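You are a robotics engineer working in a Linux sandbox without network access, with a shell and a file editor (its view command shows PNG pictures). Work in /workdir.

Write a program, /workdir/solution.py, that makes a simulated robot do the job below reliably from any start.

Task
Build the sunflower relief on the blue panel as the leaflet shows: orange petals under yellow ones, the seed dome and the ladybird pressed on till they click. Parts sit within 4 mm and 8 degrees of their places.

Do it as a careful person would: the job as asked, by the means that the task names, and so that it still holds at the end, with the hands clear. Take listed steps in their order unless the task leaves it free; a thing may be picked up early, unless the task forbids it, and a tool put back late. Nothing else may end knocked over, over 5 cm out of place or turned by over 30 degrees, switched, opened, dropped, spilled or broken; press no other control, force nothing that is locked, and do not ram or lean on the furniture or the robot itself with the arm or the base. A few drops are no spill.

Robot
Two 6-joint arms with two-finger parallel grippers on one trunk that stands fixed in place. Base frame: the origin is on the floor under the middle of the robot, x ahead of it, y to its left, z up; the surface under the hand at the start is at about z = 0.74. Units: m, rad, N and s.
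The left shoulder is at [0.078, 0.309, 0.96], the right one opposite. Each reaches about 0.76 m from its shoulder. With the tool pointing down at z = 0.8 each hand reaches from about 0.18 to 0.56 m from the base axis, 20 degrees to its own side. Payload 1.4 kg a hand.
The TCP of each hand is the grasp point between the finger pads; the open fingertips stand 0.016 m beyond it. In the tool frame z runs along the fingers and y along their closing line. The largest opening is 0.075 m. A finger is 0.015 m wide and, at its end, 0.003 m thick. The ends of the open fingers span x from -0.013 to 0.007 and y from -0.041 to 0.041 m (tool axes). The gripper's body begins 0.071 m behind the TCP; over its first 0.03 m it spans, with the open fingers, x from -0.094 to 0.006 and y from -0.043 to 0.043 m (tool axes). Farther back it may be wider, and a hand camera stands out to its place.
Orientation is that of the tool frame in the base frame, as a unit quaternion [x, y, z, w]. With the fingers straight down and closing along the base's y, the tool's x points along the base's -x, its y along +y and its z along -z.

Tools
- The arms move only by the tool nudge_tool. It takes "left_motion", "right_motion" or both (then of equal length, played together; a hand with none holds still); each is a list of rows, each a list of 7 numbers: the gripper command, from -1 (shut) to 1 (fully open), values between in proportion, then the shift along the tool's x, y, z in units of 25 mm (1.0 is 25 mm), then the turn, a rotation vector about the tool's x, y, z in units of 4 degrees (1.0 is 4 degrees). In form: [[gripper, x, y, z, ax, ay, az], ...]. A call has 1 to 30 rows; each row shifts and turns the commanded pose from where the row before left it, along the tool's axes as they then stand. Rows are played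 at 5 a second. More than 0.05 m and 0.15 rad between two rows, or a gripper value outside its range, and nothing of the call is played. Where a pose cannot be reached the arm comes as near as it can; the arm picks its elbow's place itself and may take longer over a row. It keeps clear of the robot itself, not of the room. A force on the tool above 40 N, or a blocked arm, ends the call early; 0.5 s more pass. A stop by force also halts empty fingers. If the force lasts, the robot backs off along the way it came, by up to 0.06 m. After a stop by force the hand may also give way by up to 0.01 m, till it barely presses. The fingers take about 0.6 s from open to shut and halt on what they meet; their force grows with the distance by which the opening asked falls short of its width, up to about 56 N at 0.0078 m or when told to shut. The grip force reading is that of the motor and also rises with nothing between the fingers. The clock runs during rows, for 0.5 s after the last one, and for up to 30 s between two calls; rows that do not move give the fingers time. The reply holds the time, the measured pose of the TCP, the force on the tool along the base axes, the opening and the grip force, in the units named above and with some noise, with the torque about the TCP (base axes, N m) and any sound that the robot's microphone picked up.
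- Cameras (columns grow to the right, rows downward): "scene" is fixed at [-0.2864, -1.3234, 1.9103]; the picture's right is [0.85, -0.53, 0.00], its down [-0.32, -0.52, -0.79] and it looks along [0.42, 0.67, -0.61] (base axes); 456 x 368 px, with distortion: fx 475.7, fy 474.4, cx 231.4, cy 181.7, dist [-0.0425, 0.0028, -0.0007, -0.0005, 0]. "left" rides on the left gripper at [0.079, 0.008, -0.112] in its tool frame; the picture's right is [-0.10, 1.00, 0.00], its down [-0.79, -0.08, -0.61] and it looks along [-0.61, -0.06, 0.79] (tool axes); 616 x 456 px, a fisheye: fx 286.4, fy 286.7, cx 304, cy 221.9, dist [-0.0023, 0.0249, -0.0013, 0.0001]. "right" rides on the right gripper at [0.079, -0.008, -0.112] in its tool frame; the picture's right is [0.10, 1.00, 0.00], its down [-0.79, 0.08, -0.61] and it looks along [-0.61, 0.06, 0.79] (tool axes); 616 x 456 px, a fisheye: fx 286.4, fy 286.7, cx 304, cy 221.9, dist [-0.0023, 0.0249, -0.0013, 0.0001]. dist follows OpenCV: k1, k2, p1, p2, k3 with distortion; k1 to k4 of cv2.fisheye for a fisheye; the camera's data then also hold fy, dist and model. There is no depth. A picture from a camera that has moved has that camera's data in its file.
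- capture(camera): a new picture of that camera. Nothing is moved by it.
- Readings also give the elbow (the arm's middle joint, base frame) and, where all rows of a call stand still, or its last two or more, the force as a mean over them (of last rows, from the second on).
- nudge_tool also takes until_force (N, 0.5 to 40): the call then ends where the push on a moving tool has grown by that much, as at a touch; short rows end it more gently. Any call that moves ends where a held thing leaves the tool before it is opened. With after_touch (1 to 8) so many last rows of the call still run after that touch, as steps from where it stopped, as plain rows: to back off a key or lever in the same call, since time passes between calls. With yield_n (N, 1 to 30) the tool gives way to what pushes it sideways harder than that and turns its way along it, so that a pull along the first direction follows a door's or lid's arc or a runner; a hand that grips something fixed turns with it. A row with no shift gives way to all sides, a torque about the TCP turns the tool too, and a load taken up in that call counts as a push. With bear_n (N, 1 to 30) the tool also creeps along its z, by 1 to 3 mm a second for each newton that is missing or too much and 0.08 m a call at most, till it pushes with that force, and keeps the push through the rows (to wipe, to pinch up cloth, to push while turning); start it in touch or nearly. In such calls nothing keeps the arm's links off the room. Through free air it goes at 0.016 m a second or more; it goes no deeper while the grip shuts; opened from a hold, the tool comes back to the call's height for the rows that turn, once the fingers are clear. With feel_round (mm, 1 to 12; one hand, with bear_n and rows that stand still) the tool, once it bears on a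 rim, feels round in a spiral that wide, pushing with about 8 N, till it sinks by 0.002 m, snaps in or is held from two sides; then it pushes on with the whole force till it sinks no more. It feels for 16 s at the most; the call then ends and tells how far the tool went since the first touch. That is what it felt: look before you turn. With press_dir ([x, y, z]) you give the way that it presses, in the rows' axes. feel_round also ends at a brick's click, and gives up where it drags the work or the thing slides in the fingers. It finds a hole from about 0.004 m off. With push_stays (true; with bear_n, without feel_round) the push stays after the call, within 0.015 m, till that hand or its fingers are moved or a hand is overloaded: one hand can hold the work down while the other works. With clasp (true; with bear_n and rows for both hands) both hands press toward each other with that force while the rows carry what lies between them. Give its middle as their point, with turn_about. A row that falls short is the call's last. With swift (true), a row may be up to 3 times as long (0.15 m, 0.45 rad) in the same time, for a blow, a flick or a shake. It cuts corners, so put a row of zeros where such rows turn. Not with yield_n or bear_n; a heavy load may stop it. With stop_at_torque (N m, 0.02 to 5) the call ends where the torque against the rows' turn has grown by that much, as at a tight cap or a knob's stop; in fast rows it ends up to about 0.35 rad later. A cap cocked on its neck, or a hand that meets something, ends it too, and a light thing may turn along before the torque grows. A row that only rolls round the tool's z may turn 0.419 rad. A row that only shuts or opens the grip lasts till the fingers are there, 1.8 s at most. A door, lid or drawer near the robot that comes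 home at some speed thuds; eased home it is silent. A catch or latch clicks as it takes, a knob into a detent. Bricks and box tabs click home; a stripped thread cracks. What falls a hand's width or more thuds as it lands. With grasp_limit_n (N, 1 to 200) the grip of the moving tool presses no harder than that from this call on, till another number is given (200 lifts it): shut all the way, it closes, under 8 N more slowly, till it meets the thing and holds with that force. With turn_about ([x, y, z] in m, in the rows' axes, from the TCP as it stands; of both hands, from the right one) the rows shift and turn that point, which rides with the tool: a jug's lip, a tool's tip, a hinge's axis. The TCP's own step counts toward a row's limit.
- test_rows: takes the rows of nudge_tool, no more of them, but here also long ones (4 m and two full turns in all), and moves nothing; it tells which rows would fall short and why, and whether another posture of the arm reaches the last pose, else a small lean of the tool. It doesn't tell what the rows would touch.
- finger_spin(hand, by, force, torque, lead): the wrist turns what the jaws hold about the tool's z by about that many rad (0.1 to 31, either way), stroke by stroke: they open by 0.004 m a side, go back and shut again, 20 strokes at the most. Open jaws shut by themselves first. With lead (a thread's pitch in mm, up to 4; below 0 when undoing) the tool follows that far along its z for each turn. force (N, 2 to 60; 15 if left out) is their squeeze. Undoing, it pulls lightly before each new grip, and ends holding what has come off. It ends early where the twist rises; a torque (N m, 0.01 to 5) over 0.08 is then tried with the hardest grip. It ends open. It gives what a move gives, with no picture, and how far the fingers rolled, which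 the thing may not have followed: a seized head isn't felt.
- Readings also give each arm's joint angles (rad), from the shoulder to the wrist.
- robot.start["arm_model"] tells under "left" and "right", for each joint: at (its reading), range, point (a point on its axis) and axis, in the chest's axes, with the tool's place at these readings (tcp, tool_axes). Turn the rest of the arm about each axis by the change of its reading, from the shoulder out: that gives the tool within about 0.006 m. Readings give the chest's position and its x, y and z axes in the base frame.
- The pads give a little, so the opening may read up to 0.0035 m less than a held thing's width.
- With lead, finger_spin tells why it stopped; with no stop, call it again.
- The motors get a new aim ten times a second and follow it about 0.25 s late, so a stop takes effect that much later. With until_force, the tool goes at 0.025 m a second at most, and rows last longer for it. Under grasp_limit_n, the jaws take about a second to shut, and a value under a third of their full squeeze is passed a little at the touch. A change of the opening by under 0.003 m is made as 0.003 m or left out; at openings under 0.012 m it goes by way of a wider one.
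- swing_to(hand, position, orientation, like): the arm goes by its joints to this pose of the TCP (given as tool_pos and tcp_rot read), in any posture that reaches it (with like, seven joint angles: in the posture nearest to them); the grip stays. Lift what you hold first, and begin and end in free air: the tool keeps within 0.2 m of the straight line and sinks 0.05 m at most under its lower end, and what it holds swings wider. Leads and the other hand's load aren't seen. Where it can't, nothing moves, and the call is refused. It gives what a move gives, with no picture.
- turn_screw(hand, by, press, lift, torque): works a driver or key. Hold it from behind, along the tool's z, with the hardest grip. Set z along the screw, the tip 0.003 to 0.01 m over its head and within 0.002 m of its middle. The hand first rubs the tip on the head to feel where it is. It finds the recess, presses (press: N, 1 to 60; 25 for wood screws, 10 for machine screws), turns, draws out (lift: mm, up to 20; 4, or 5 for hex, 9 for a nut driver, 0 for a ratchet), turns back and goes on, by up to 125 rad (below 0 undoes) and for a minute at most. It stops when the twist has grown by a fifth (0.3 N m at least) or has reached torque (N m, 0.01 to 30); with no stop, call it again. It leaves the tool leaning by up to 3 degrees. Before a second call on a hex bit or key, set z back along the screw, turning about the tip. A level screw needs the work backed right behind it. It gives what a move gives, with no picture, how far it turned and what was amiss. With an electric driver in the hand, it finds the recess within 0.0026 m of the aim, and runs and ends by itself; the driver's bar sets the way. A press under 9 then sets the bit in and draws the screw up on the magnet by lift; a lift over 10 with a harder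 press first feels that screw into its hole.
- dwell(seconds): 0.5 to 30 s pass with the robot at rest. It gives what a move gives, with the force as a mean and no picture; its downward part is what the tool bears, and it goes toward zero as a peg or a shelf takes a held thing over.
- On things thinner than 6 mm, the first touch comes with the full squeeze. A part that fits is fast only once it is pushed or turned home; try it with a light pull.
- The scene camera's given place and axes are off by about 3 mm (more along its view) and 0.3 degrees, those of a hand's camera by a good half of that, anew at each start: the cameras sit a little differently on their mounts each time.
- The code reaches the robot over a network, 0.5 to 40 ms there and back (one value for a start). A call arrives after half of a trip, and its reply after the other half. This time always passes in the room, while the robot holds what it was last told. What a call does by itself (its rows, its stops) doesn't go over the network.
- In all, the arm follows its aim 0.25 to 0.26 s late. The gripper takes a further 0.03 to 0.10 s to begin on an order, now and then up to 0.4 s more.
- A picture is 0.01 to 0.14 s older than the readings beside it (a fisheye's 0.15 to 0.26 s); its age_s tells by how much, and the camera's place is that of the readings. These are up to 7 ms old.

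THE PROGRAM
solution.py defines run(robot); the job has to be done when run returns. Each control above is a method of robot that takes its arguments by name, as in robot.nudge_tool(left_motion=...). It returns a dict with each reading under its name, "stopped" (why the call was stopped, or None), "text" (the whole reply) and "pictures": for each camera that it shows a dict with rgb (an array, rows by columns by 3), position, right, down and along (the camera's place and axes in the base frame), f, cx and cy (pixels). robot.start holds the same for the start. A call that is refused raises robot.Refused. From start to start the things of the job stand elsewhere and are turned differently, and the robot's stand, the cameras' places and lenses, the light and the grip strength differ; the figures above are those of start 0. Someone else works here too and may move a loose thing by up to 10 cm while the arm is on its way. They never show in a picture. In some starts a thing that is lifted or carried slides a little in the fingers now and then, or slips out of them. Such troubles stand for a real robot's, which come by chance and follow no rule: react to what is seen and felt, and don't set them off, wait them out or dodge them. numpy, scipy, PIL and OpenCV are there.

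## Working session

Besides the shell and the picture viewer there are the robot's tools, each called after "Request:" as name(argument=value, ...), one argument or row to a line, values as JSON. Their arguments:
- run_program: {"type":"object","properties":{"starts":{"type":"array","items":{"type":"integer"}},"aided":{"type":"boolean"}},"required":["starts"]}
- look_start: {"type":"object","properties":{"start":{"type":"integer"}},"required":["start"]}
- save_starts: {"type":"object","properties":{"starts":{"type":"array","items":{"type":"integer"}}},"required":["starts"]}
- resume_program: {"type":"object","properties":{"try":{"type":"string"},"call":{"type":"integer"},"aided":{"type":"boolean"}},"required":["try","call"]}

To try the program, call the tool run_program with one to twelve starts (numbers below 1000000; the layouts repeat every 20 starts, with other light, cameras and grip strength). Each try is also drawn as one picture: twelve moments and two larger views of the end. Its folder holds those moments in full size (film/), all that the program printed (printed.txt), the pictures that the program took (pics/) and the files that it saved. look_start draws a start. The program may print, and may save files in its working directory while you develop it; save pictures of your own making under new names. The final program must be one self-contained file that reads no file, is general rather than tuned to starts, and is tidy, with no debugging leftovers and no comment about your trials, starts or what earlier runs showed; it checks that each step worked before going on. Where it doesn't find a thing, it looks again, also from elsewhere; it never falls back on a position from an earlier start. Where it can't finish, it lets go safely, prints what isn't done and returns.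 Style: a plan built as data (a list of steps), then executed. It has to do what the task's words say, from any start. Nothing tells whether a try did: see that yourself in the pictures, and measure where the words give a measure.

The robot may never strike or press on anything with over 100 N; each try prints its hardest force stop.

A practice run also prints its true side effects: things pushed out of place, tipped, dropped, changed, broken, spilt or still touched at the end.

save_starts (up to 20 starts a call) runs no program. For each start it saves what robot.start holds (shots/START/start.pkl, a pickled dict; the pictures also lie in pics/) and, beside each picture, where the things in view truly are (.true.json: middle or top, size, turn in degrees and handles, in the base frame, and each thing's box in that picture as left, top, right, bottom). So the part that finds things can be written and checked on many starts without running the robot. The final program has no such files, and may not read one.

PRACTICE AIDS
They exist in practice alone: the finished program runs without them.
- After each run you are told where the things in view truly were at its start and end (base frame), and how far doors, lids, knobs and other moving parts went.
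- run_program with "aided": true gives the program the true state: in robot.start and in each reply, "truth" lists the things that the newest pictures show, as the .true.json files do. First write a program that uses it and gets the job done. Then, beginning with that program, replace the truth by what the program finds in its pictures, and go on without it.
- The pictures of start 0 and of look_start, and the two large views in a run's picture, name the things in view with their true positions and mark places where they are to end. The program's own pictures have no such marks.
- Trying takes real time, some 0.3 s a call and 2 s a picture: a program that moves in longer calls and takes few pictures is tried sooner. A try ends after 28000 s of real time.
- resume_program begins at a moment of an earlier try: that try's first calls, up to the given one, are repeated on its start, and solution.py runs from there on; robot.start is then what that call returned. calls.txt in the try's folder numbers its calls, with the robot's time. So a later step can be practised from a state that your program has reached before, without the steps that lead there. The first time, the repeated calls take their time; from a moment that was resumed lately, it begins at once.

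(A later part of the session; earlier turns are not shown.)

```bash
cd /workdir && cat src/e_world.py
```

```text
# ---------------------------------------------------------------- what lies where

class Thing:
    """A thing at one place. evidence: the outline points seen of it there. tries: the moves begun on it."""

    def __init__(self, kind, pose):
        self.kind, self.pose, self.evidence, self.tries = kind, pose, 0, Counter()

    def reluctance(self, way):
        """The cost of trying this thing again, most of all in the same way."""
        return self.tries[way] + 0.3 * sum(self.tries.values())

    def matches(self, kind, pose, gate):
        turned = abs(yaw_of(inv(self.pose) @ kind.like(pose, self.pose)))
        return kind is self.kind and apart(pose, self.pose) < gate and turned < (3 if kind is PANEL else 20)

    def clashes(self, other):
        """Whether the two take up the same room."""
        if apart(self.pose, other.pose) > self.kind.radius + other.kind.radius:
            return False
        points = apply(inv(other.pose) @ self.pose, self.kind.points * [0.8, 0.6, 0] + [0, 0, self.kind.height / 2])
        return any(((points @ solid.planes[:, :3].T + solid.planes[:, 3]).max(1) < -1).any()
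                   for solid in other.kind.model.solids)


# A thing as one picture had it: the arm and its reading, the thing's pose from the camera and how sure that is.
Sighting = namedtuple('Sighting', 'arm read thing seen info')


def check_part(view, kind, guess, others, sigma=spread(6, 6, 3, 0.7, 0.7, 15)):
    """The fit of such a part near the guess, the right way round, if the picture bears it out."""
    fits = [view.fit(kind.model, way, others, sigma, (7, 4, 2, 2))
            for way in ((guess, guess @ flat(yaw=180)) if kind.symmetry == 360 else (guess,))]
    merit = lambda fit: fit.support + (view.slot_depth(kind, fit.pose, others) if kind.slot else 0)
    best = max((fit for fit in fits if fit.support > 0.65 and fit.count > 12), key=merit, default=None)
    return by_pattern(view, best, others, np.arange(0, 360, 8)) if best and kind is LADYBIRD else best


def by_pattern(view, fit, others, yaws):
    """A fit of the ladybird, with its turn taken from its markings."""
    for yaws in (yaws, np.arange(-20, 21, 2)):
        way = fit.pose @ flat(yaw=view.ladybird_yaw(fit.pose, others, yaws))
        again = view.fit(LADYBIRD.model, way, others, spread(3, 3, 2, 0.7, 0.7, 0.3), (4, 2, 2))
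        fit = again if again.count else fit
    return fit


class Bench:
    """The panel and the parts as last seen, and the calibration of the arms that comes from seeing them."""

    def __init__(self, arms):
        self.arms, self.panel, self.relief = arms, None, PANEL.model
        self.loose, self.sightings, self.survey = [], [], []
        self.accounted = []  # the things that the survey's pictures are known to show
        self.clutter = self.kit_area = None

    def scene(self, view, panel=None):
        return [view.hand, (self.relief, self.panel.pose if panel is None else panel)]

    def add_to_relief(self, kind, pose):
        solids = [Solid(apply(pose, solid.points), solid.colour) for solid in kind.model.solids]
        self.relief = Model(self.relief.solids + solids, self.relief.lines)

    def track_panel(self, view, guess, others=(), reaches=(12, 7, 4, 2, 2)):
        fit = view.fit(self.relief, guess, [view.hand, *others], spread(5, 5, 4, 1, 1, 1), reaches)
        log('panel', round(fit.support, 2), fit.count)
        return fit if fit.support > 0.58 and fit.count > 100 else None

    def search_panel(self, view, others=()):
        """Looks for the panel anywhere in the view."""
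        fits, scene = [], [view.hand, *others]
        for guess in PlanView(view, scene, PANEL_Z, 4.0).guesses(PANEL, gaps=11):
            rough = view.fit(SLAB, raised(guess, PANEL_Z), scene, spread(30, 30, 20, 5, 5, 8), (30, 20, 12, 7, 4)).pose
            fits += [self.track_panel(view, way, others) for way in (rough, rough @ flat(yaw=180))]
        return max(filter(None, fits), key=lambda fit: fit.count, default=None)

    def find_panel(self, view, others=(), gate=10):
        """The panel's pose in this view, or None. Its place is entered anew if it has been moved."""
        fit = (self.panel and self.track_panel(view, self.panel.pose, others)) or self.search_panel(view, others)
        if fit is None:
            return None
        if not self.panel or (gate and not self.panel.matches(PANEL, fit.pose, gate)):
            self.panel = Thing(PANEL, levelled(fit.pose, PANEL_Z))
        self.note(view, self.panel, fit)
        return fit.pose

    def search_parts(self, view, plan, others):
        """Every part that the view shows clearly on the table."""
        fits = [(kind, check_part(view, kind, raised(guess, TABLE_Z), others))
                for kind in PARTS for guess in plan.guesses(kind)]
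        return [(kind, fit) for kind, fit in fits if fit]

    def note(self, view, thing, fit):
        pose = thing.kind.like(fit.pose, thing.pose)
        turned = adjoint(inv(fit.pose) @ pose)
        self.sightings.append(Sighting(view.arm, view.read, thing, inv(view.cam) @ pose, turned.T @ fit.info @ turned))
        thing.evidence += fit.count

    def enter(self, view, kind, fit, gate=12):
        """Notes a part that was seen, as a known one if one lay there."""
        thing = next((thing for thing in self.loose if thing.matches(kind, fit.pose, gate)), None)
        if thing is None:
            thing = Thing(kind, levelled(fit.pose, TABLE_Z))
            self.loose.append(thing)
        self.note(view, thing, fit)
        return thing

    def weed(self, first=None):
        """Of parts that take up the same room, keeps the one that was seen best."""
        kept = []
        for thing in sorted(self.loose, key=lambda thing: (thing is not first, -thing.evidence)):
            if not any(thing.clashes(other) or other.clashes(thing) for other in kept):
                kept.append(thing)
        self.loose = kept

    def observe(self, view, panel):
        """Brings the loose parts up to date with a view, and gives the fits of those that it shows."""
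        others = self.scene(view, panel)
        plan = PlanView(view, others, TABLE_Z + 5, 2.0)
        seen = {self.enter(view, kind, fit): fit for kind, fit in self.search_parts(view, plan, others)}
        self.loose = [thing for thing in self.loose if thing in seen or not plan.lacks(thing.kind, thing.pose)]
        return seen

    def likeliest(self, kind):
        return sorted((thing for thing in self.loose if thing.kind is kind), key=lambda thing: -thing.evidence)

    def at_hand(self, kind):
        """The parts of this kind, likeliest first, without look-alikes that are part of the clutter."""
        return [thing for thing in self.likeliest(kind) if Terrain.read(self.clutter, thing.pose[:3, 3]) < TABLE_Z + 20]

    def calibrate(self, rounds=3):
        """Solves for the arms' errors and the things' places so that all sightings agree."""
        things = {thing: 14 + 3 * i for i, thing in enumerate(dict.fromkeys(seen.thing for seen in self.sightings))}
        prior = np.r_[np.tile([0.015] * 3 + [0.04] * 3 + [3.0], 2), np.tile([1e3, 1e3, 0.2], len(things))] ** -2.0
        for _ in range(rounds):
            normal, stances = np.diag(prior), {}
            pull = -prior * np.r_[self.arms[0].errors, self.arms[1].errors, np.zeros(3 * len(things))]
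            for arm, read, thing, seen, info in self.sightings:
                if id(read) not in stances:
                    tool = arm.truly(read)
                    stances[id(read)] = tool, np.stack([untwist(inv(tool) @ arm.truly(read, nudge)) / 1e-4
                                                        for nudge in np.eye(7) * 1e-4], 1)
                tool, motions = stances[id(read)]
                lever = adjoint(inv(thing.pose) @ tool)
                slope = np.c_[-lever @ motions, np.eye(6)[:, [0, 1, 5]]]
                play = lever * spread(0.8, 0.8, 0.8, 0.2, 0.2, 0.2)
                weight = np.linalg.inv(np.linalg.inv(info + 1e-3 * np.eye(6)) + play @ play.T)
                miss = untwist(inv(thing.pose) @ tool @ arm.lens @ seen)
                weight /= 1 + miss @ weight @ miss / 20
                at = np.r_[7 * self.arms.index(arm) + np.arange(7), things[thing] + np.arange(3)]
                normal[np.ix_(at, at)] += slope.T @ weight @ slope
                pull[at] += slope.T @ weight @ miss
            step = np.linalg.solve(normal, pull)
            for arm, change in zip(self.arms, step[:14].reshape(2, 7)):
                arm.errors = arm.errors + change
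            for thing, (x, y, yaw) in zip(things, step[14:].reshape(-1, 3)):
                thing.pose = thing.pose @ flat(x, y, 0, yaw / DEG)

    def calibrate_lens(self, arm):
        """Finds the camera's place on the hand from the fingers' outlines."""
        for reaches in ((12, 8, 5, 3), (3, 2)):
            info, pull = np.eye(3) / 25, np.zeros(3)
            for view in (arm.register(view) for view in self.survey if view.arm is arm):
                others = self.scene(view)[1:] if self.panel else []
                fit = view.fit(*view.hand, others, spread(4, 4, 4, 0.05, 0.05, 0.05), reaches)
                if fit.support > 0.5:
                    info += fit.info[:3, :3]
                    pull += fit.info[:3, :3] @ (inv(view.tool) @ fit.pose)[:3, 3]
            arm.lens = frame(pos=-np.linalg.solve(info, pull)) @ arm.lens

    def balance(self, arm):
        """Evens out the brightness and the colour cast of this arm's pictures, by the table's grey."""
        views = [view for view in self.survey if view.arm is arm]
        gain = (COLOURS[GREY] / np.median([view.table_colour() for view in views], 0)).astype(np.float32)
        arm.gain = arm.gain * gain
        for view in views:
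            view.rgb *= gain

    def study(self, views):
        """Finds the panel and the parts in the views of a survey and calibrates the arms on them."""
        self.survey += views
        for arm in self.arms:
            self.balance(arm)
            self.calibrate_lens(arm)
        waiting = list(self.survey)
        for view in self.survey * 2:
            if view in waiting and self.find_panel(view.arm.register(view), gate=None) is not None:
                waiting.remove(view)
                self.calibrate()
        if not self.panel:
            return
        for arm in self.arms:
            self.calibrate_lens(arm)
        self.calibrate()
        found, of_panel = [], self.sightings
        for view in self.survey:
            others = self.scene(view.arm.register(view))
            found += [(view, kind, fit._replace(pose=inv(view.cam) @ fit.pose))
                      for kind, fit in self.search_parts(view, PlanView(view, others, TABLE_Z + 5, 2.0), others)]
        for gate in (25, 18):
            self.loose, self.sightings = [], list(of_panel)
            for view, kind, fit in sorted(found, key=lambda entry: -entry[2].count):
                self.enter(view, kind, fit._replace(pose=view.arm.register(view).cam @ fit.pose), gate)
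            self.calibrate()
        self.weed()
        seen = Counter(sighting.thing for sighting in self.sightings)
        self.accounted = [self.panel, *(thing for kind in PARTS for thing in self.likeliest(kind)[:kind.count] if seen[thing] > 1)]
        self.kit_area = np.vstack([apply(self.panel.pose, PANEL.points), *(thing.pose[:3, 3] for thing in self.accounted)])

    def known(self):
        """The models and poses of the kit's things as the survey found them, made up with the likeliest others."""
        things = list(self.accounted)
        for kind in PARTS:
            lacking = kind.count - sum(thing.kind is kind for thing in things)
            things += [thing for thing in self.likeliest(kind) if thing not in things][:lacking]
        return [(thing.kind.model, thing.pose) for thing in things]

    def map_clutter(self):
        """Heights of all else on the bench: what the survey's pictures can't show to be empty."""
        votes = [view.arm.register(view).clutter_votes(self.known()) for view in self.survey]
        x, y = np.meshgrid(*(start + MAP_GRID * np.arange(1.5, cells, 4) for start, cells in zip(MAP_CORNER, MAP_CELLS)))
        heights, solid = np.full(x.shape, TABLE_Z, np.float32), np.ones(x.shape, bool)
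        for z in TABLE_Z + np.arange(6, 300, 12):
            if solid.any():
                points = level(np.c_[x[solid], y[solid]], z)[None]
                solid[solid] = sum(sample(vote, view.project(points), cv2.INTER_NEAREST)[0]
                                   for view, vote in zip(self.survey, votes)) > 0
                heights[solid] = z + 6
        self.clutter = cv2.resize(heights, MAP_CELLS, interpolation=cv2.INTER_NEAREST)


MAP_CORNER, MAP_GRID, MAP_CELLS = np.array([0, -800]), 2.0, (500, 760)


class Terrain:
    """The heights of everything on the bench, with one thing left out if wanted."""

    def __init__(self, bench, but=None):
        bodies = [(bench.relief, bench.panel.pose)]
        bodies += [(thing.kind.model, thing.pose) for thing in bench.loose if thing is not but]
        solids = [apply(pose, solid.points) for model, pose in bodies for solid in model.solids]
        heights = np.zeros_like(bench.clutter)
        for points in sorted(solids, key=lambda points: points[:, 2].max()):
            paint(heights, self.cells(points), points[:, 2].max())
        self.heights = np.maximum(heights, bench.clutter)
        self.wary = np.maximum(heights, TABLE_Z + 1.25 * (bench.clutter - TABLE_Z))  # thin tops escape the pictures

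    @staticmethod
    def cells(points):
        return (points[..., :2] - MAP_CORNER) / MAP_GRID

    @staticmethod
    def read(image, points):
        cells = Terrain.cells(points).round().astype(int).clip(0, np.array(MAP_CELLS) - 1)
        return image[cells[..., 1], cells[..., 0]]

    def overlap(self, points):
        """How far the lowest of the points is under the surface; negative if all are clear."""
        return float((self.read(self.heights, points) - points[..., 2]).max())

    def free_spots(self, kind, area, margin):
        """Poses within the area at which such a part and the fingers beside it have a margin all round."""
        inside = np.zeros(self.heights.shape, np.uint8)
        paint(inside, self.cells(area), 1)
        room = MAP_GRID * cv2.distanceTransform((self.heights <= TABLE_Z).astype(np.uint8), cv2.DIST_L2, 3)
        places = MAP_CORNER + MAP_GRID * 8 * np.argwhere(inside[::8, ::8])[:, ::-1]
        grip, width = kind.grips[0]
        outline = np.vstack([kind.points[kind.points[:, 2] < 1.5], apply(grip, np.outer([1, -1], [0, width / 2 + 6, 0]))])
        for yaw in range(0, kind.symmetry or 1, 20):
            clear = self.read(room, places[:, None] + apply(flat(yaw=yaw), outline)[:, :2]).min(1) >= margin
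            yield from (flat(x, y, TABLE_Z, yaw) for x, y in places[clear])
```

```bash
cd /workdir && cat src/f_plan.py
```

```text
# ---------------------------------------------------------------- choosing moves and routes

# A way for an arm to hold a part at a pose. grip: the tool's pose in the part's frame. seat: where it is seated, if so.
Hold = namedtuple('Hold', 'cost arm grip width pose opening seat', defaults=[0, None])
# action: the builder's method that takes the thing from one hold to the other. way: the number of the arm and the grip.
Move = namedtuple('Move', 'cost action thing way take leave')

GAPS, SNUG, SHUT = (8, 6, 4, 2.5), (2.5,), (0.1,)  # beside each open finger: to take a part, to leave it, to press


def cheapest(options):
    return min(options, key=lambda option: option.cost)


def dearer(option, extra):
    return option._replace(cost=option.cost + extra)


def strain(arm, tool):
    """How awkward a pose of the tool is for the joints; infinite if they can't take it and rise from it."""
    above = raised(tool, 30)
    room = min(arm.room(tool), arm.room(above))
    if room < 0.05:
        return np.inf
    joints = arm.readings(above)
    return 2 * max(0, 0.25 - room) + max(0, 0.8 - joints[2]) + 0.05 * abs(joints[5]) + (180 - tilt_of(tool)) / 150


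def hold(arm, grip, width, pose, terrain, gaps=GAPS):
    """The hold with the widest of the gaps that there is room for, and its cost."""
    tool, options = pose @ grip, [Hold(np.inf, arm, grip, width, pose)]
    cost = strain(arm, tool)
    for gap in gaps if cost < np.inf else ():
        opening = min(width + 2 * gap, FULL_OPENING)
        points = hand_points(opening)
        depth = max(terrain.overlap(apply(tool, points)) - 2.5, arm.intrusion(tool, points))
        if depth < 12:
            options.append(Hold(cost + 0.3 * (gaps[0] / gap - 1) + (depth > 0) * (4 + depth / 4), arm, grip, width, pose, opening))
        if depth <= 0:
            break
    return cheapest(options)


def grazing(grip):
    """The cost of a grip from which the hand's camera sees the part at a low angle."""
    return (max(0, np.arcsin(-grip[2, 0]) / DEG - 10) / 25) ** 2


def outward(arm, pose):
    return np.r_[unit(pose[:2, 3] - arm.root[:2]), 0]


class Planner:
    """Chooses the next move toward filling these seats: straight in, by way of a free spot, or a drag into reach."""

    def __init__(self, bench, kind, seats):
        self.bench, self.kind, self.seats, self.terrain = bench, kind, seats, Terrain(bench)

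    def holds(self, pose, terrain, gaps=GAPS):
        """For each arm and grip, the best hold of the part at this pose."""
        return [cheapest(hold(arm, *grip, pose @ turned, terrain, gaps) for turned in self.kind.turns)
                for arm, grip in product(self.bench.arms, self.kind.grips)]

    def seatings(self):
        """For each arm and grip, the best seat."""
        options = [[dearer(option, seat.reluctance(way) + grazing(option.grip))._replace(seat=seat)
                    for way, option in enumerate(self.holds(self.bench.panel.pose @ seat.pose, self.terrain, SNUG))]
                   for seat in self.seats]
        return [cheapest(same_way) for same_way in zip(*options)]

    def spots(self):
        """A sample of the poses at which a part can be laid down."""
        for margin in (20, 12, 6):
            spots = list(self.terrain.free_spots(self.kind, self.bench.kit_area, margin))
            picked = np.random.default_rng(0).permutation(len(spots))[:200 // len(self.kind.turns)]
            yield from (spots[i] for i in picked)
            if len(spots) > 40:
                return

    def relayings(self, seatings):
        """For each arm and grip, the best spot to lay the part down at, counting its way on to a seat."""
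        options = [[dearer(option, np.inf) for option in seatings]]
        for spot in self.spots():
            holds = self.holds(spot, self.terrain)
            onward = min(take.cost + leave.cost for take, leave in zip(holds, seatings))
            options.append([dearer(option, 1 + onward) for option in holds])
        return [cheapest(same_way) for same_way in zip(*options)]

    def touches(self, thing, terrain):
        """Holds with shut fingers, pressing on the part or raking it from behind, and the ways they can pull it."""
        kind, compass = self.kind, [flat(yaw=yaw)[:3, 0] for yaw in range(0, 360, 30)]
        for arm, along in product(self.bench.arms, np.linspace(-0.7, 0.7, 5) * kind.radius):
            out = outward(arm, thing.pose)
            heading, point = np.arctan2(out[1], out[0]), apply(thing.pose, [along, 0, 0])
            body = (apply(thing.pose, kind.points) - point) @ turn([0, 0, heading])
            behind = point + out * (body[abs(body[:, 1]) < 6, 0].max(initial=0) + 8) + [0, 0, 3]
            on_top = point + [0, 0, kind.height]
            styles = [(pitch, 0, on_top, 0, compass) for pitch in (0, 20, 35, 45, 50) if kind.height < 10]
            styles += [(pitch, roll, behind, 1, [-out]) for pitch, roll in product((45, 55), (-90, 90))]
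            for pitch, roll, tip, cost, ways in styles:
                tool = fingertip_at(attitude(heading, pitch * DEG, 0, roll * DEG), tip, 1)
                yield dearer(hold(arm, inv(thing.pose) @ tool, 0, thing.pose, terrain, SHUT), cost + abs(along) / 20), ways

    def drag(self, thing, terrain):
        """The drag that leaves the thing easiest to take."""
        touches = [(dearer(touch, thing.reluctance(-1 - i)), -1 - i, ways)
                   for i, (touch, ways) in enumerate(self.touches(thing, terrain))]
        touch, way, directions = min(touches, key=lambda entry: entry[0].cost)
        underside, ends = self.kind.points[self.kind.points[:, 2] < 0.5], [dearer(touch, np.inf)]
        for direction in directions if touch.cost < np.inf else ():
            bumps = 0
            for length in range(20, 181, 20):
                pose = flat(*(length * direction)) @ thing.pose
                end = hold(touch.arm, touch.grip, 0, pose, terrain, SHUT)
                depth = terrain.overlap(apply(pose, underside * [1.1, 1.3, 1]))
                if end.cost > touch.cost + 3 or depth > 10:
                    break
                bumps += depth > 2
                distance = min(np.linalg.norm(pose[:2, 3] - arm.root[:2]) for arm in self.bench.arms)
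                prospect = min(cheapest(self.holds(pose, terrain)).cost, 3 + max(0, distance - 540) / 25)
                ends.append(end._replace(cost=prospect + bumps + length / 500))
        end = cheapest(ends)
        return Move(2.5 + touch.cost + end.cost, 'drag', thing, way, touch, end)

    def next_move(self):
        """The best move, or None if there is no part at hand that can be moved."""
        terrains = {thing: Terrain(self.bench, but=thing) for thing in self.bench.at_hand(self.kind)[:len(self.seats)]}
        takes = {thing: self.holds(thing.pose, terrain) for thing, terrain in terrains.items()}

        def carries(action, leaves):
            return [Move(take.cost + leave.cost + thing.reluctance(way), action, thing, way, take, leave)
                    for thing in takes for way, (take, leave) in enumerate(zip(takes[thing], leaves))]

        if not takes:
            return None
        seatings = self.seatings()
        move = cheapest(carries('seat', seatings))
        if move.cost > 1.5:
            move = cheapest([move, *carries('relay', self.relayings(seatings))])
        if move.cost > 3.5:
            move = cheapest([move, *(self.drag(thing, terrain) for thing, terrain in terrains.items())])
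        return move if move.cost < 20 else None

    def set_down(self, held):
        """The best hold near by at which to lay down a part that is held so."""
        options = [hold(held.arm, held.grip, held.width, spot @ turned, self.terrain)
                   for spot in self.spots() for turned in self.kind.turns]
        return cheapest([dearer(held, np.inf), *(dearer(option, apart(option.pose, held.arm.pose) / 300) for option in options)])


def over(arm, pose, height, radius=np.inf):
    """The pose lifted till the TCP is that high, drawn in to the radius or as the arm needs, and eased off the limits."""
    out, elbow = outward(arm, pose), min(0.5, arm.readings(pose)[2])
    beyond = max(0, (pose[:3, 3] - arm.root) @ out - radius)
    lifted = flat(*(-beyond * out[:2]), max(0, height - pose[2, 3])) @ pose
    for _ in range(50):
        if arm.readings(lifted)[2] >= elbow:
            break
        lifted = flat(*(-3 * out)) @ lifted
    margin = np.clip(arm.room(pose), 0.03, 0.1)
    return arm.posed(arm.readings(lifted).clip(LOWEST + margin, HIGHEST - margin))


def route(arm, terrain, goal, points):
    """Poses that take the tool, with these points riding on it, up, across and down to the goal."""
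    start, ways = arm.pose, []
    if np.linalg.norm(untwist(inv(start) @ goal) * [1, 1, 1, 100, 100, 100]) < 25:
        return [goal]
    near, wide = cv2.dilate(terrain.heights, square(3)), cv2.dilate(terrain.wary, square(15)) + 20

    def risk(pose):
        """Counts most where the arm would touch or fall short, a little where it comes close."""
        elbow, wrist, _ = arm.links(arm.joints(pose))
        body = np.vstack([apply(pose, points), np.linspace(elbow, wrist, 8) - [0, 0, 50]])
        touch, close = ((terrain.read(heights, body) - body[:, 2]).max() for heights in (near, wide))
        lacks = np.clip([touch, close, arm.intrusion(pose, points), 1000 * (0.01 - arm.room(pose))], 0, 20)
        return lacks @ [10, 0.5, 10, 10]

    for height, radius in product((825, 850, 900, 940, 980), (np.inf, 430, 320, 250)):
        way = [over(arm, start, height), over(arm, start, height, radius), over(arm, goal, height, radius), over(arm, goal, height)]
        way = [*(way[::3] if radius == np.inf else way), goal]
        legs = [sum(map(risk, arm.path(a, arm.joints(b), 15))) for a, b in zip([start, *way], way)]
        ways.append((sum(legs) + (height - 825) / 10 + (radius < np.inf) * 10, way))
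        if not any(legs[1:-1]):
            break
    return min(ways, key=lambda entry: entry[0])[1]
```

```bash
cd /workdir && cat src/g_build.py; cat build.py; cat exp/dbg.py; ls exp dev runs
```

```text
# ---------------------------------------------------------------- the job

# seats: the parts' poses in the panel's frame. peg: how far what they go on stands above the seat.
Step = namedtuple('Step', 'kind seats peg clicks')
PLAN = [
    Step(STEM, [flat(-83.08, 0)], 7.2, False),
    Step(LEAF, [at @ flat(-LEAF.slot) for at in LEAF_TABS], 8, False),
    Step(ORANGE_PETAL, [FLOWER @ flat(yaw=yaw) @ flat(53) for yaw in range(30, 360, 60)], 8, False),
    Step(YELLOW_PETAL, [FLOWER @ flat(yaw=yaw) @ flat(53, 0, 9.1) for yaw in range(0, 360, 60)], 8, False),
    Step(RING, [FLOWER @ flat(z=17.2)], 17.3, False),
    Step(DOME, [FLOWER @ flat(z=25.4)], 9, True),
    Step(LADYBIRD, [LADYBIRD_PIN], 6.85, True),
]

# Postures as Arm.posture takes them.
SURVEY = {
    'right': ((-55, 260, 890, 0, 8, -10), (-25, 300, 890, 0, -8, 10), (-25, 440, 890, 15, -8, -25), (5, 430, 900, 15, 0, 30),
              (5, 290, 860, -5, -8, -10), (35, 340, 890, 5, 8, 40), (35, 460, 900, 20, 8, 30), (-5, 380, 910, 8, 0, -15)),
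    'left': ((-10, 480, 980, 22, 0, -10), (-30, 500, 970, 22, -8, -10), (-50, 450, 940, 12, 8, -40), (-45, 330, 940, 0, -8, -30),
             (-40, 240, 960, -10, 0, 0), (-25, 380, 960, 8, 8, 20), (-5, 290, 980, 5, 0, 10), (10, 240, 980, -10, 0, 0)),
}
PARKED = {'right': (-35, 270, 900), 'left': (40, 270, 980)}


class Builder:
    def __init__(self, robot):
        self.arms = [Arm(robot, side) for side in SURVEY]
        self.bench = Bench(self.arms)
        self.arm = None  # the one that is at work
        self.held = None  # its hold, while it has a part
        self.anchor = None  # the grip as it was taken or was last seen to have slid to
        self.panel = None  # the panel's pose as its last picture had it

    # -------- getting about

    def survey(self):
        views = []
        for arm in self.arms:
            for posture in SURVEY[arm.side]:
                arm.move(arm.posture(*posture))
                views.append(arm.look())
            arm.move(arm.posture(*PARKED[arm.side]))
        self.bench.study(views)

    def travel(self, arm, goal, kind=None):
        """Takes the arm to the goal, with a part of this kind in its hold, once the other arm is out of the way."""
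        if arm is not self.arm:
            self.park()
        self.arm, points = arm, hand_points(round(arm.opening))
        if kind:
            points = np.vstack([points, apply(inv(self.held.grip), kind.points)])
        arm.move(*route(arm, Terrain(self.bench), goal, points))
        if np.linalg.norm(arm.aim[:3, 3] - arm.read[:3, 3]) > 25:
            raise Trouble(f'the {arm.side} arm fell short')

    def park(self):
        if self.arm:
            self.travel(self.arm, self.arm.posture(*PARKED[self.arm.side]))
            self.arm = None

    def look_round(self):
        """One picture, with which the panel and the loose parts are brought up to date."""
        view = self.arm.look()
        self.panel = self.bench.find_panel(view)
        seen = self.bench.observe(view, self.panel)
        return view, seen

    def search(self, near):
        """Looks from one more place over the kit each time that it is asked, beginning near this pose."""
        area = cv2.convexHull(self.bench.kit_area[:, :2].astype(np.float32))
        places = [(arm, arm.posture(heading, radius, 880, pitch, 0, 25 * (-1) ** i))
                  for arm in self.arms for i, heading in enumerate(range(-75, 76, 25))
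                  for radius, pitch in ((240, -10), (330, 0), (430, 10), (520, 25))]
        for arm, pose in sorted(places, key=lambda place: apart(place[1], near) + 150 * (place[0] is not self.arm)):
            inside = cv2.pointPolygonTest(area, pose[:2, 3].tolist(), True) > -50
            if inside and hold(arm, np.eye(4), FULL_OPENING, raised(pose, -50), Terrain(self.bench), SNUG).cost < 3:
                arm.opening = FULL_OPENING
                self.travel(arm, pose)
                self.look_round()
                yield True

    # -------- taking and leaving parts

    def approach(self, thing, take, height):
        """Hovers over a part till a picture has it where it is expected, and gives its pose there."""
        arm, kind, pose = take.arm, thing.kind, take.pose
        for _ in range(3):
            self.travel(arm, over(arm, pose @ take.grip, (pose @ take.grip)[2, 3] + height))
            view, seen = self.look_round()
            fit = seen.get(thing) or check_part(view, kind, pose, self.bench.scene(view, self.panel))
            found = fit and self.bench.enter(view, kind, fit)
            self.bench.loose = [other for other in self.bench.loose if other is not thing or found is thing]
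            self.bench.weed(first=found)
            if found is not thing:
                raise Trouble(f'the {kind.name} is not where it was seen')
            expected, pose = pose, levelled(kind.like(fit.pose, pose), fit.pose[2, 3])
            if apart(pose, expected) < 6 and abs(yaw_of(inv(expected) @ pose)) < 10:
                return pose
            if strain(arm, pose @ take.grip) == np.inf:
                break
        raise Trouble(f'the {kind.name} is hard to get at')

    def pick(self, thing, take):
        arm, kind = take.arm, thing.kind
        arm.opening = take.opening
        tool = self.approach(thing, take, 25) @ take.grip
        lag = 0.7 * arm.lag
        arm.move(raised(tool, 11), raised(tool, -4), stride=8, lag=lag, rest=3)
        log('down', six(inv(tool @ inv(take.grip)) @ arm.pose @ inv(take.grip)), arm.force)
        if arm.pose[2, 3] > tool[2, 3] + 5:
            raise Trouble(f'the fingers met something beside the {kind.name}')
        arm.set_opening(0)
        if abs(arm.width + 1 - take.width) > 3:
            raise Trouble(f'the fingers hold {arm.width:.0f} mm, which is no {kind.name}')
        self.held, self.anchor = take, take.grip
        self.bench.loose.remove(thing)
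        arm.move(raised(tool, 15), stride=10, lag=lag, rest=0)
        arm.move(over(arm, tool, 825), lag=lag)
        view = arm.look()
        self.check_hold(view, kind, self.bench.scene(view))

    def check_hold(self, view, kind, others):
        """Measures how the part lies in the fingers."""
        if abs(self.arm.width + 1 - self.held.width) > 6:
            raise Trouble(f'the {kind.name} has slipped from the fingers')
        expected = view.tool @ inv(self.anchor)
        fit = view.fit(kind.model, expected, others, spread(1.5, 0.5, 1, 1, 2, 2), (7, 4, 2, 2))
        log('hand', six(inv(expected) @ fit.pose), round(fit.support, 2), fit.count, round(self.arm.width, 1))
        if fit.support < 0.75:
            slides = [twist([x, 0, z, 0, pitch * DEG, 0]) for x, z, pitch in product((-6, 0, 6), (-3, 0), (-12, 0, 12))]
            fits = [view.fit(kind.model, expected @ slide, others, spread(4, 1, 3, 1, 8, 4), (7, 4, 2, 2)) for slide in slides]
            slid = max(fits, key=lambda fit: fit.support * fit.count)
            log('slid?', six(inv(expected) @ slid.pose), round(slid.support, 2), slid.count)
            if slid.support > max(0.7, fit.support + 0.15) and slid.count > max(20, 1.2 * fit.count):
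                fit, self.anchor = slid, inv(kind.like(slid.pose, expected)) @ view.tool
        if fit.support > 0.5:
            self.held = self.held._replace(grip=inv(kind.like(fit.pose, expected)) @ view.tool)

    def let_go(self, opening):
        """Eases off, opens the fingers and rises clear."""
        arm, tool = self.arm, self.arm.pose
        arm.move(tool)
        arm.set_opening(opening)
        self.held = None
        arm.move(raised(tool, 20), stride=10, rest=0)
        arm.move(over(arm, tool, tool[2, 3] + 45), stride=15, rest=0)
        arm.set_opening(FULL_OPENING)

    def lay_down(self, kind, leave):
        arm, tool = self.arm, leave.pose @ self.held.grip
        self.travel(arm, raised(tool, 25), kind)
        view = arm.look()
        self.check_hold(view, kind, self.bench.scene(view))
        tool = leave.pose @ self.held.grip
        arm.move(raised(tool, 8), raised(tool, -5), stride=6, lag=0.7 * arm.lag, rest=3)
        self.let_go(leave.opening)
        self.bench.loose.append(Thing(kind, leave.pose))
        self.look_round()

    # -------- seating parts

    def sight(self, kind, goal):
        """One picture of the panel and the held part; gives how far the part's sockets are off their goal."""
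        view = self.arm.look()
        part = [(kind.model, view.tool @ inv(self.held.grip))]
        fit = self.bench.track_panel(view, self.panel, part, (7, 4, 2, 2))
        if fit is None:
            raise Trouble('the panel is not where it was seen')
        self.panel = fit.pose
        self.check_hold(view, kind, self.bench.scene(view, self.panel))
        miss = apply(inv(self.panel @ goal) @ view.tool @ inv(self.held.grip), kind.sockets) - kind.sockets
        log('miss', miss.ravel(), round(fit.support, 2), fit.count, self.arm.force)
        return miss

    def hover(self, step, goal):
        """Carries the part to above its goal, wherever the panel proves to be."""
        arm, kind, height = self.arm, step.kind, max(step.peg + 20, 44 - goal[2, 3])
        self.panel = self.bench.panel.pose
        for _ in range(4):
            if hold(arm, self.held.grip, self.held.width, self.panel @ goal, Terrain(self.bench), SNUG).cost == np.inf:
                break
            self.travel(arm, raised(self.panel @ goal @ self.held.grip, height), kind)
            view = arm.look()
            expected, self.panel = self.panel, self.bench.find_panel(view, [(kind.model, view.tool @ inv(self.held.grip))])
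            if self.panel is None:
                raise Trouble('the panel is not seen')
            self.check_hold(view, kind, self.bench.scene(view, self.panel))
            if apart(expected @ goal, self.panel @ goal) < 10:
                return
        raise Trouble(f'the {kind.name} can not be seated in this hold')

    def thread(self, step, goal):
        """Lines the part up over its peg and lowers it; tells whether it went on."""
        arm, kind, peg = self.arm, step.kind, step.peg
        tool = lambda height: raised(self.panel @ goal @ self.held.grip, height)
        arm.move(tool(peg + 19), tool(peg + 13), stride=6, lag=0.7 * arm.lag)
        self.sight(kind, goal)
        lag = arm.lag
        for _ in range(4):
            arm.move(tool(peg + 9), tool(peg + 3), stride=5, lag=lag)
            if abs(self.sight(kind, goal)[:, :2]).max() < 0.7:
                break
            lag = (lag + arm.lag) / 2
        lag = arm.lag
        arm.move(tool(peg - 4), stride=2.5, lag=lag, rest=3)
        for radius in (1.5, 3, 0):
            if self.sight(kind, goal)[:, 2].max() < peg - 2.2:
                arm.move(tool(-3), stride=2.5, lag=lag, rest=3)
                return True
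            angles = np.arange(40, 901, 40) * DEG
            spiral = radius * (angles / angles[-1])[:, None] * np.c_[1.5 * np.cos(angles), np.sin(angles)]
            shifts = [self.panel @ goal @ flat(x, y, peg - 4) @ self.held.grip for x, y in spiral if radius]
            arm.move(*shifts, tool(peg - 4), lag=lag, rest=3)
        return False

    def inspect(self, kind, goal):
        """The pose in the panel's frame of a part that has been left on its peg."""
        view = self.arm.look()
        self.panel = self.bench.find_panel(view, [(kind.model, self.panel @ goal)])
        if self.panel is None:
            raise Trouble('the panel is not seen')
        fit = view.fit(kind.model, self.panel @ goal, self.bench.scene(view, self.panel), spread(2, 2, 3, 3, 3, 4), (7, 4, 2, 2))
        off = inv(self.panel @ goal) @ kind.like(fit.pose, self.panel @ goal)
        log('left', six(off), round(fit.support, 2), fit.count)
        if fit.support < 0.45 or np.hypot(*off[:2, 3]) > 3.5 or abs(yaw_of(off)) > 7:
            raise Trouble(f'the {kind.name} is not on its peg')
        return goal @ off

    def press(self, step, goal, seat):
        """Presses on top of the part with the fingertips: lightly, or till it clicks."""
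        kind, terrain = step.kind, Terrain(self.bench)
        top = apply(goal, [kind.slot / 2, 0, kind.height])
        options = [hold(self.arm, flat(*top, yaw) @ tilted, 4, self.panel, terrain, SHUT)
                   for yaw in range(0, 360, 30) for tilted in TILTED]
        way = min(range(len(options)), key=lambda i: options[i].cost + seat.tries[-1 - i])
        seat.tries[-1 - way] += 1
        arm, grip = self.arm, options[way].grip
        self.travel(arm, raised(self.panel @ grip, 30))
        self.inspect(kind, goal)
        if apart(arm.pose, self.panel @ grip) > 15:
            return
        arm.opening, tool, clicks, lag = 4, self.panel @ grip, arm.clicks, 0.7 * arm.lag
        arm.move(raised(tool, 12), raised(tool, 5), stride=5, lag=lag, rest=3)
        lag = arm.lag
        for depth in range(8, 60, 6):
            arm.move(raised(tool, -depth), stride=3, lag=lag, rest=3)
            log('press', depth, arm.pose[:3, 3] - tool[:3, 3], arm.force, arm.clicks)
            if arm.clicks > clicks or arm.force[2] > (30 if step.clicks else 8) or apart(arm.pose, tool) > 6:
                break
        arm.move(tool, raised(tool, 20), stride=10, rest=0)
        arm.move(over(arm, tool, tool[2, 3] + 35), stride=15, rest=0)
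        arm.set_opening(FULL_OPENING)

    def secure(self, step, goal, seat, clicks):
        """Sees to it that a part on its peg is home; gives its pose in the panel's frame."""
        for presses in range(4):
            pose = self.inspect(step.kind, goal)
            proud = (apply(inv(goal) @ pose, step.kind.sockets)[:, 2].max() > 2.5 or tilt_of(pose) > 4) and presses < 2
            if self.arm.clicks > clicks if step.clicks else not proud:
                return pose
            self.press(step, goal, seat)
        raise Trouble(f'the {step.kind.name} did not click')

    # -------- the moves

    def seat(self, step, move):
        kind, seat = step.kind, move.leave.seat
        goal = inv(self.bench.panel.pose) @ move.leave.pose
        self.pick(move.thing, move.take)
        seat.tries[move.way] += 1
        clicks = self.arm.clicks
        self.hover(step, goal)
        if not any(self.thread(step, goal) for _ in range(3)):
            raise Trouble(f'the {kind.name} does not go on')
        self.let_go(move.leave.opening)
        self.bench.add_to_relief(kind, levelled(self.secure(step, goal, seat, clicks), goal[2, 3]))
        return seat

    def relay(self, step, move):
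        self.pick(move.thing, move.take)
        self.lay_down(step.kind, move.leave)

    def drag(self, step, move):
        arm, take = move.take.arm, move.take
        arm.opening = 50
        tool = self.approach(move.thing, take, 65) @ take.grip
        end = frame(pos=move.leave.pose[:3, 3] - take.pose[:3, 3]) @ tool
        arm.opening = 0
        arm.move(over(arm, tool, tool[2, 3] + 30), raised(tool, 12), stride=8, rest=3)
        lag = 0.7 * arm.lag
        arm.move(raised(tool, -4.5), stride=5, lag=lag, rest=3)
        log('touch', arm.pose[:3, 3] - tool[:3, 3], arm.force)
        arm.move(raised(end, -4.5), stride=8, lag=lag, rest=3)
        log('pulled', arm.pose[:3, 3] - end[:3, 3], arm.force)
        arm.move(raised(end, 25), over(arm, end, end[2, 3] + 65), stride=15, rest=0)
        arm.set_opening(50)
        self.look_round()

    def recover(self, kind):
        """After trouble: lifts the hand clear, lays down what it still holds, and looks."""
        arm = self.arm
        if self.held and arm.width < self.held.width - 8:
            self.held = None
        if not self.held and arm.opening < arm.width:
            arm.set_opening(arm.width + 5)
        arm.move(raised(arm.pose, 20), over(arm, arm.pose, 825), stride=15)
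        arm.restate_aim()
        if self.held:
            leave = Planner(self.bench, kind, []).set_down(self.held)
            self.lay_down(kind, leave)
        else:
            arm.set_opening(FULL_OPENING)
            self.look_round()

    def do(self, step, seats):
        """Fills the step's seats, striking each one off the list."""
        kind, bench = step.kind, self.bench
        looks, troubled = self.search(bench.panel.pose), False
        for _ in range(30 + 8 * len(seats)):
            try:
                if troubled:
                    self.recover(kind)
                    looks, troubled = self.search(self.arm.pose), False
                bench.calibrate(1)
                bench.weed()
                bench.map_clutter()
                if len(bench.at_hand(kind)) < len(seats) and next(looks, False):
                    log('search', kind.name)
                    continue
                move = Planner(bench, kind, seats).next_move()
                if move is None:
                    return
                log('==', kind.name, move.action, move.take.arm.side, move.way, round(move.take.cost, 2), round(move.leave.cost, 2), move.take.pose[:2, 3], move.leave.pose[:2, 3])
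                move.thing.tries[move.way] += 1
                filled = getattr(self, move.action)(step, move)
                seats[:] = [seat for seat in seats if seat is not filled]
                if not seats:
                    return
            except Trouble as trouble:
                print(f'{trouble}; looking again')
                troubled = True


def run(robot):
    builder = Builder(robot)
    left = [(step, [Thing(step.kind, pose) for pose in step.seats]) for step in PLAN]
    builder.survey()
    for step, seats in left:
        builder.do(step, seats)
        if seats:
            break
    builder.park()
    missing = [f'{len(seats)} x {step.kind.name}' for step, seats in left if seats]
    print('Not done: ' + ', '.join(missing) if missing else 'The sunflower is built.')
import sys,glob
# build.py [experiment file]: src/*.py joined -> dev/lib.py ; with a tail -> solution.py
lib=''.join(open(f).read() for f in sorted(glob.glob('/workdir/src/[a-y]_*.py')))
open('/workdir/dev/lib.py','w').write(lib+'\ndef log(*a): pass\n')
if len(sys.argv)>1: open('/workdir/solution.py','w').write(lib+''.join(open(f).read() for f in sys.argv[1:]))


import pickle,time,traceback
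np.set_printoptions(precision=1,suppress=True,linewidth=170)
def six(T): u=untwist(T); return np.r_[u[:3],u[3:]/DEG]
class Rec:
    def __init__(s,robot): s.r=robot; s.start=robot.start; s.log=[]; s.Refused=robot.Refused
    def __getattr__(s,n):
        def f(**k):
            r=getattr(s.r,n)(**k); s.log.append((n,k,r)); return r
        return f
REC=[]; LINES=[]; say=print
def log(*a): LINES.append(' '.join(map(str,(len(REC[0].log),)+a)))
def print(*a): log('!!',*a); say(len(REC[0].log),*a)
job=run
def run(robot):
    REC[:]=[Rec(robot)]; LINES.clear(); t=time.process_time()
    try: job(REC[0])
    except Exception: print(traceback.format_exc()[-900:])
    say('calls',len(REC[0].log),'cpu',round(time.process_time()-t))
    open('log.txt','w').write('\n'.join(LINES)+'\n'); pickle.dump((robot.start,REC[0].log),open('log.pkl','wb'))
dev:
armcal.py
base0.py
cal1.py
cal2.py
cal3.py
cal4.py
cal5.pkl
cal5.py
ds.py
ed.py
fr.py
fr2.py
fr3.py
g1.py
lg.py
lib.py
lib_old.py
m1.py
m10.py
m11.py
m12.py
m13.py
m14.py
m15.py
m16.py
m17.py
m18.py
m19.py
m2.py
m3.py
m4.py
m5.py
m6.py
m7.py
m8.py
m9.py
mk.py
ortho.npy
ov.py
p1.py
parts1.py
poses1.pkl
rp.py
shape.py
small.pkl
small.py
st.py
sv.py
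t1.py
t10.py
t11.py
t12.py
t14.py
t15.py
t16.py
t17.py
t2.py
t3.py
t4.py
t5.py
t6.py
t7.py
t8.py
t9.py
vis0.py

exp:
dbg.py
e1.py
e2.py
e3.py
e4.py
e5.py
e6.py
rec.py

runs:
002_start1
003_start6
004_start6
005_start16
005_start5
005_start6
005_start8
006_start5
007_start5
008_start12
008_start3
008_start4
008_start7
009_start16
009_start19
010_start13
010_start16
010_start19
011_start0
011_start1
011_start2
011_start3
011_start4
011_start5
011_start6
011_start7
011_start8
011_start9
012_start10
012_start11
012_start12
012_start13
012_start14
012_start15
012_start16
012_start17
012_start18
012_start19
013_start1
014_start2
014_start3
014_start5
015_start2
015_start7
016_start0
016_start14
016_start2
```

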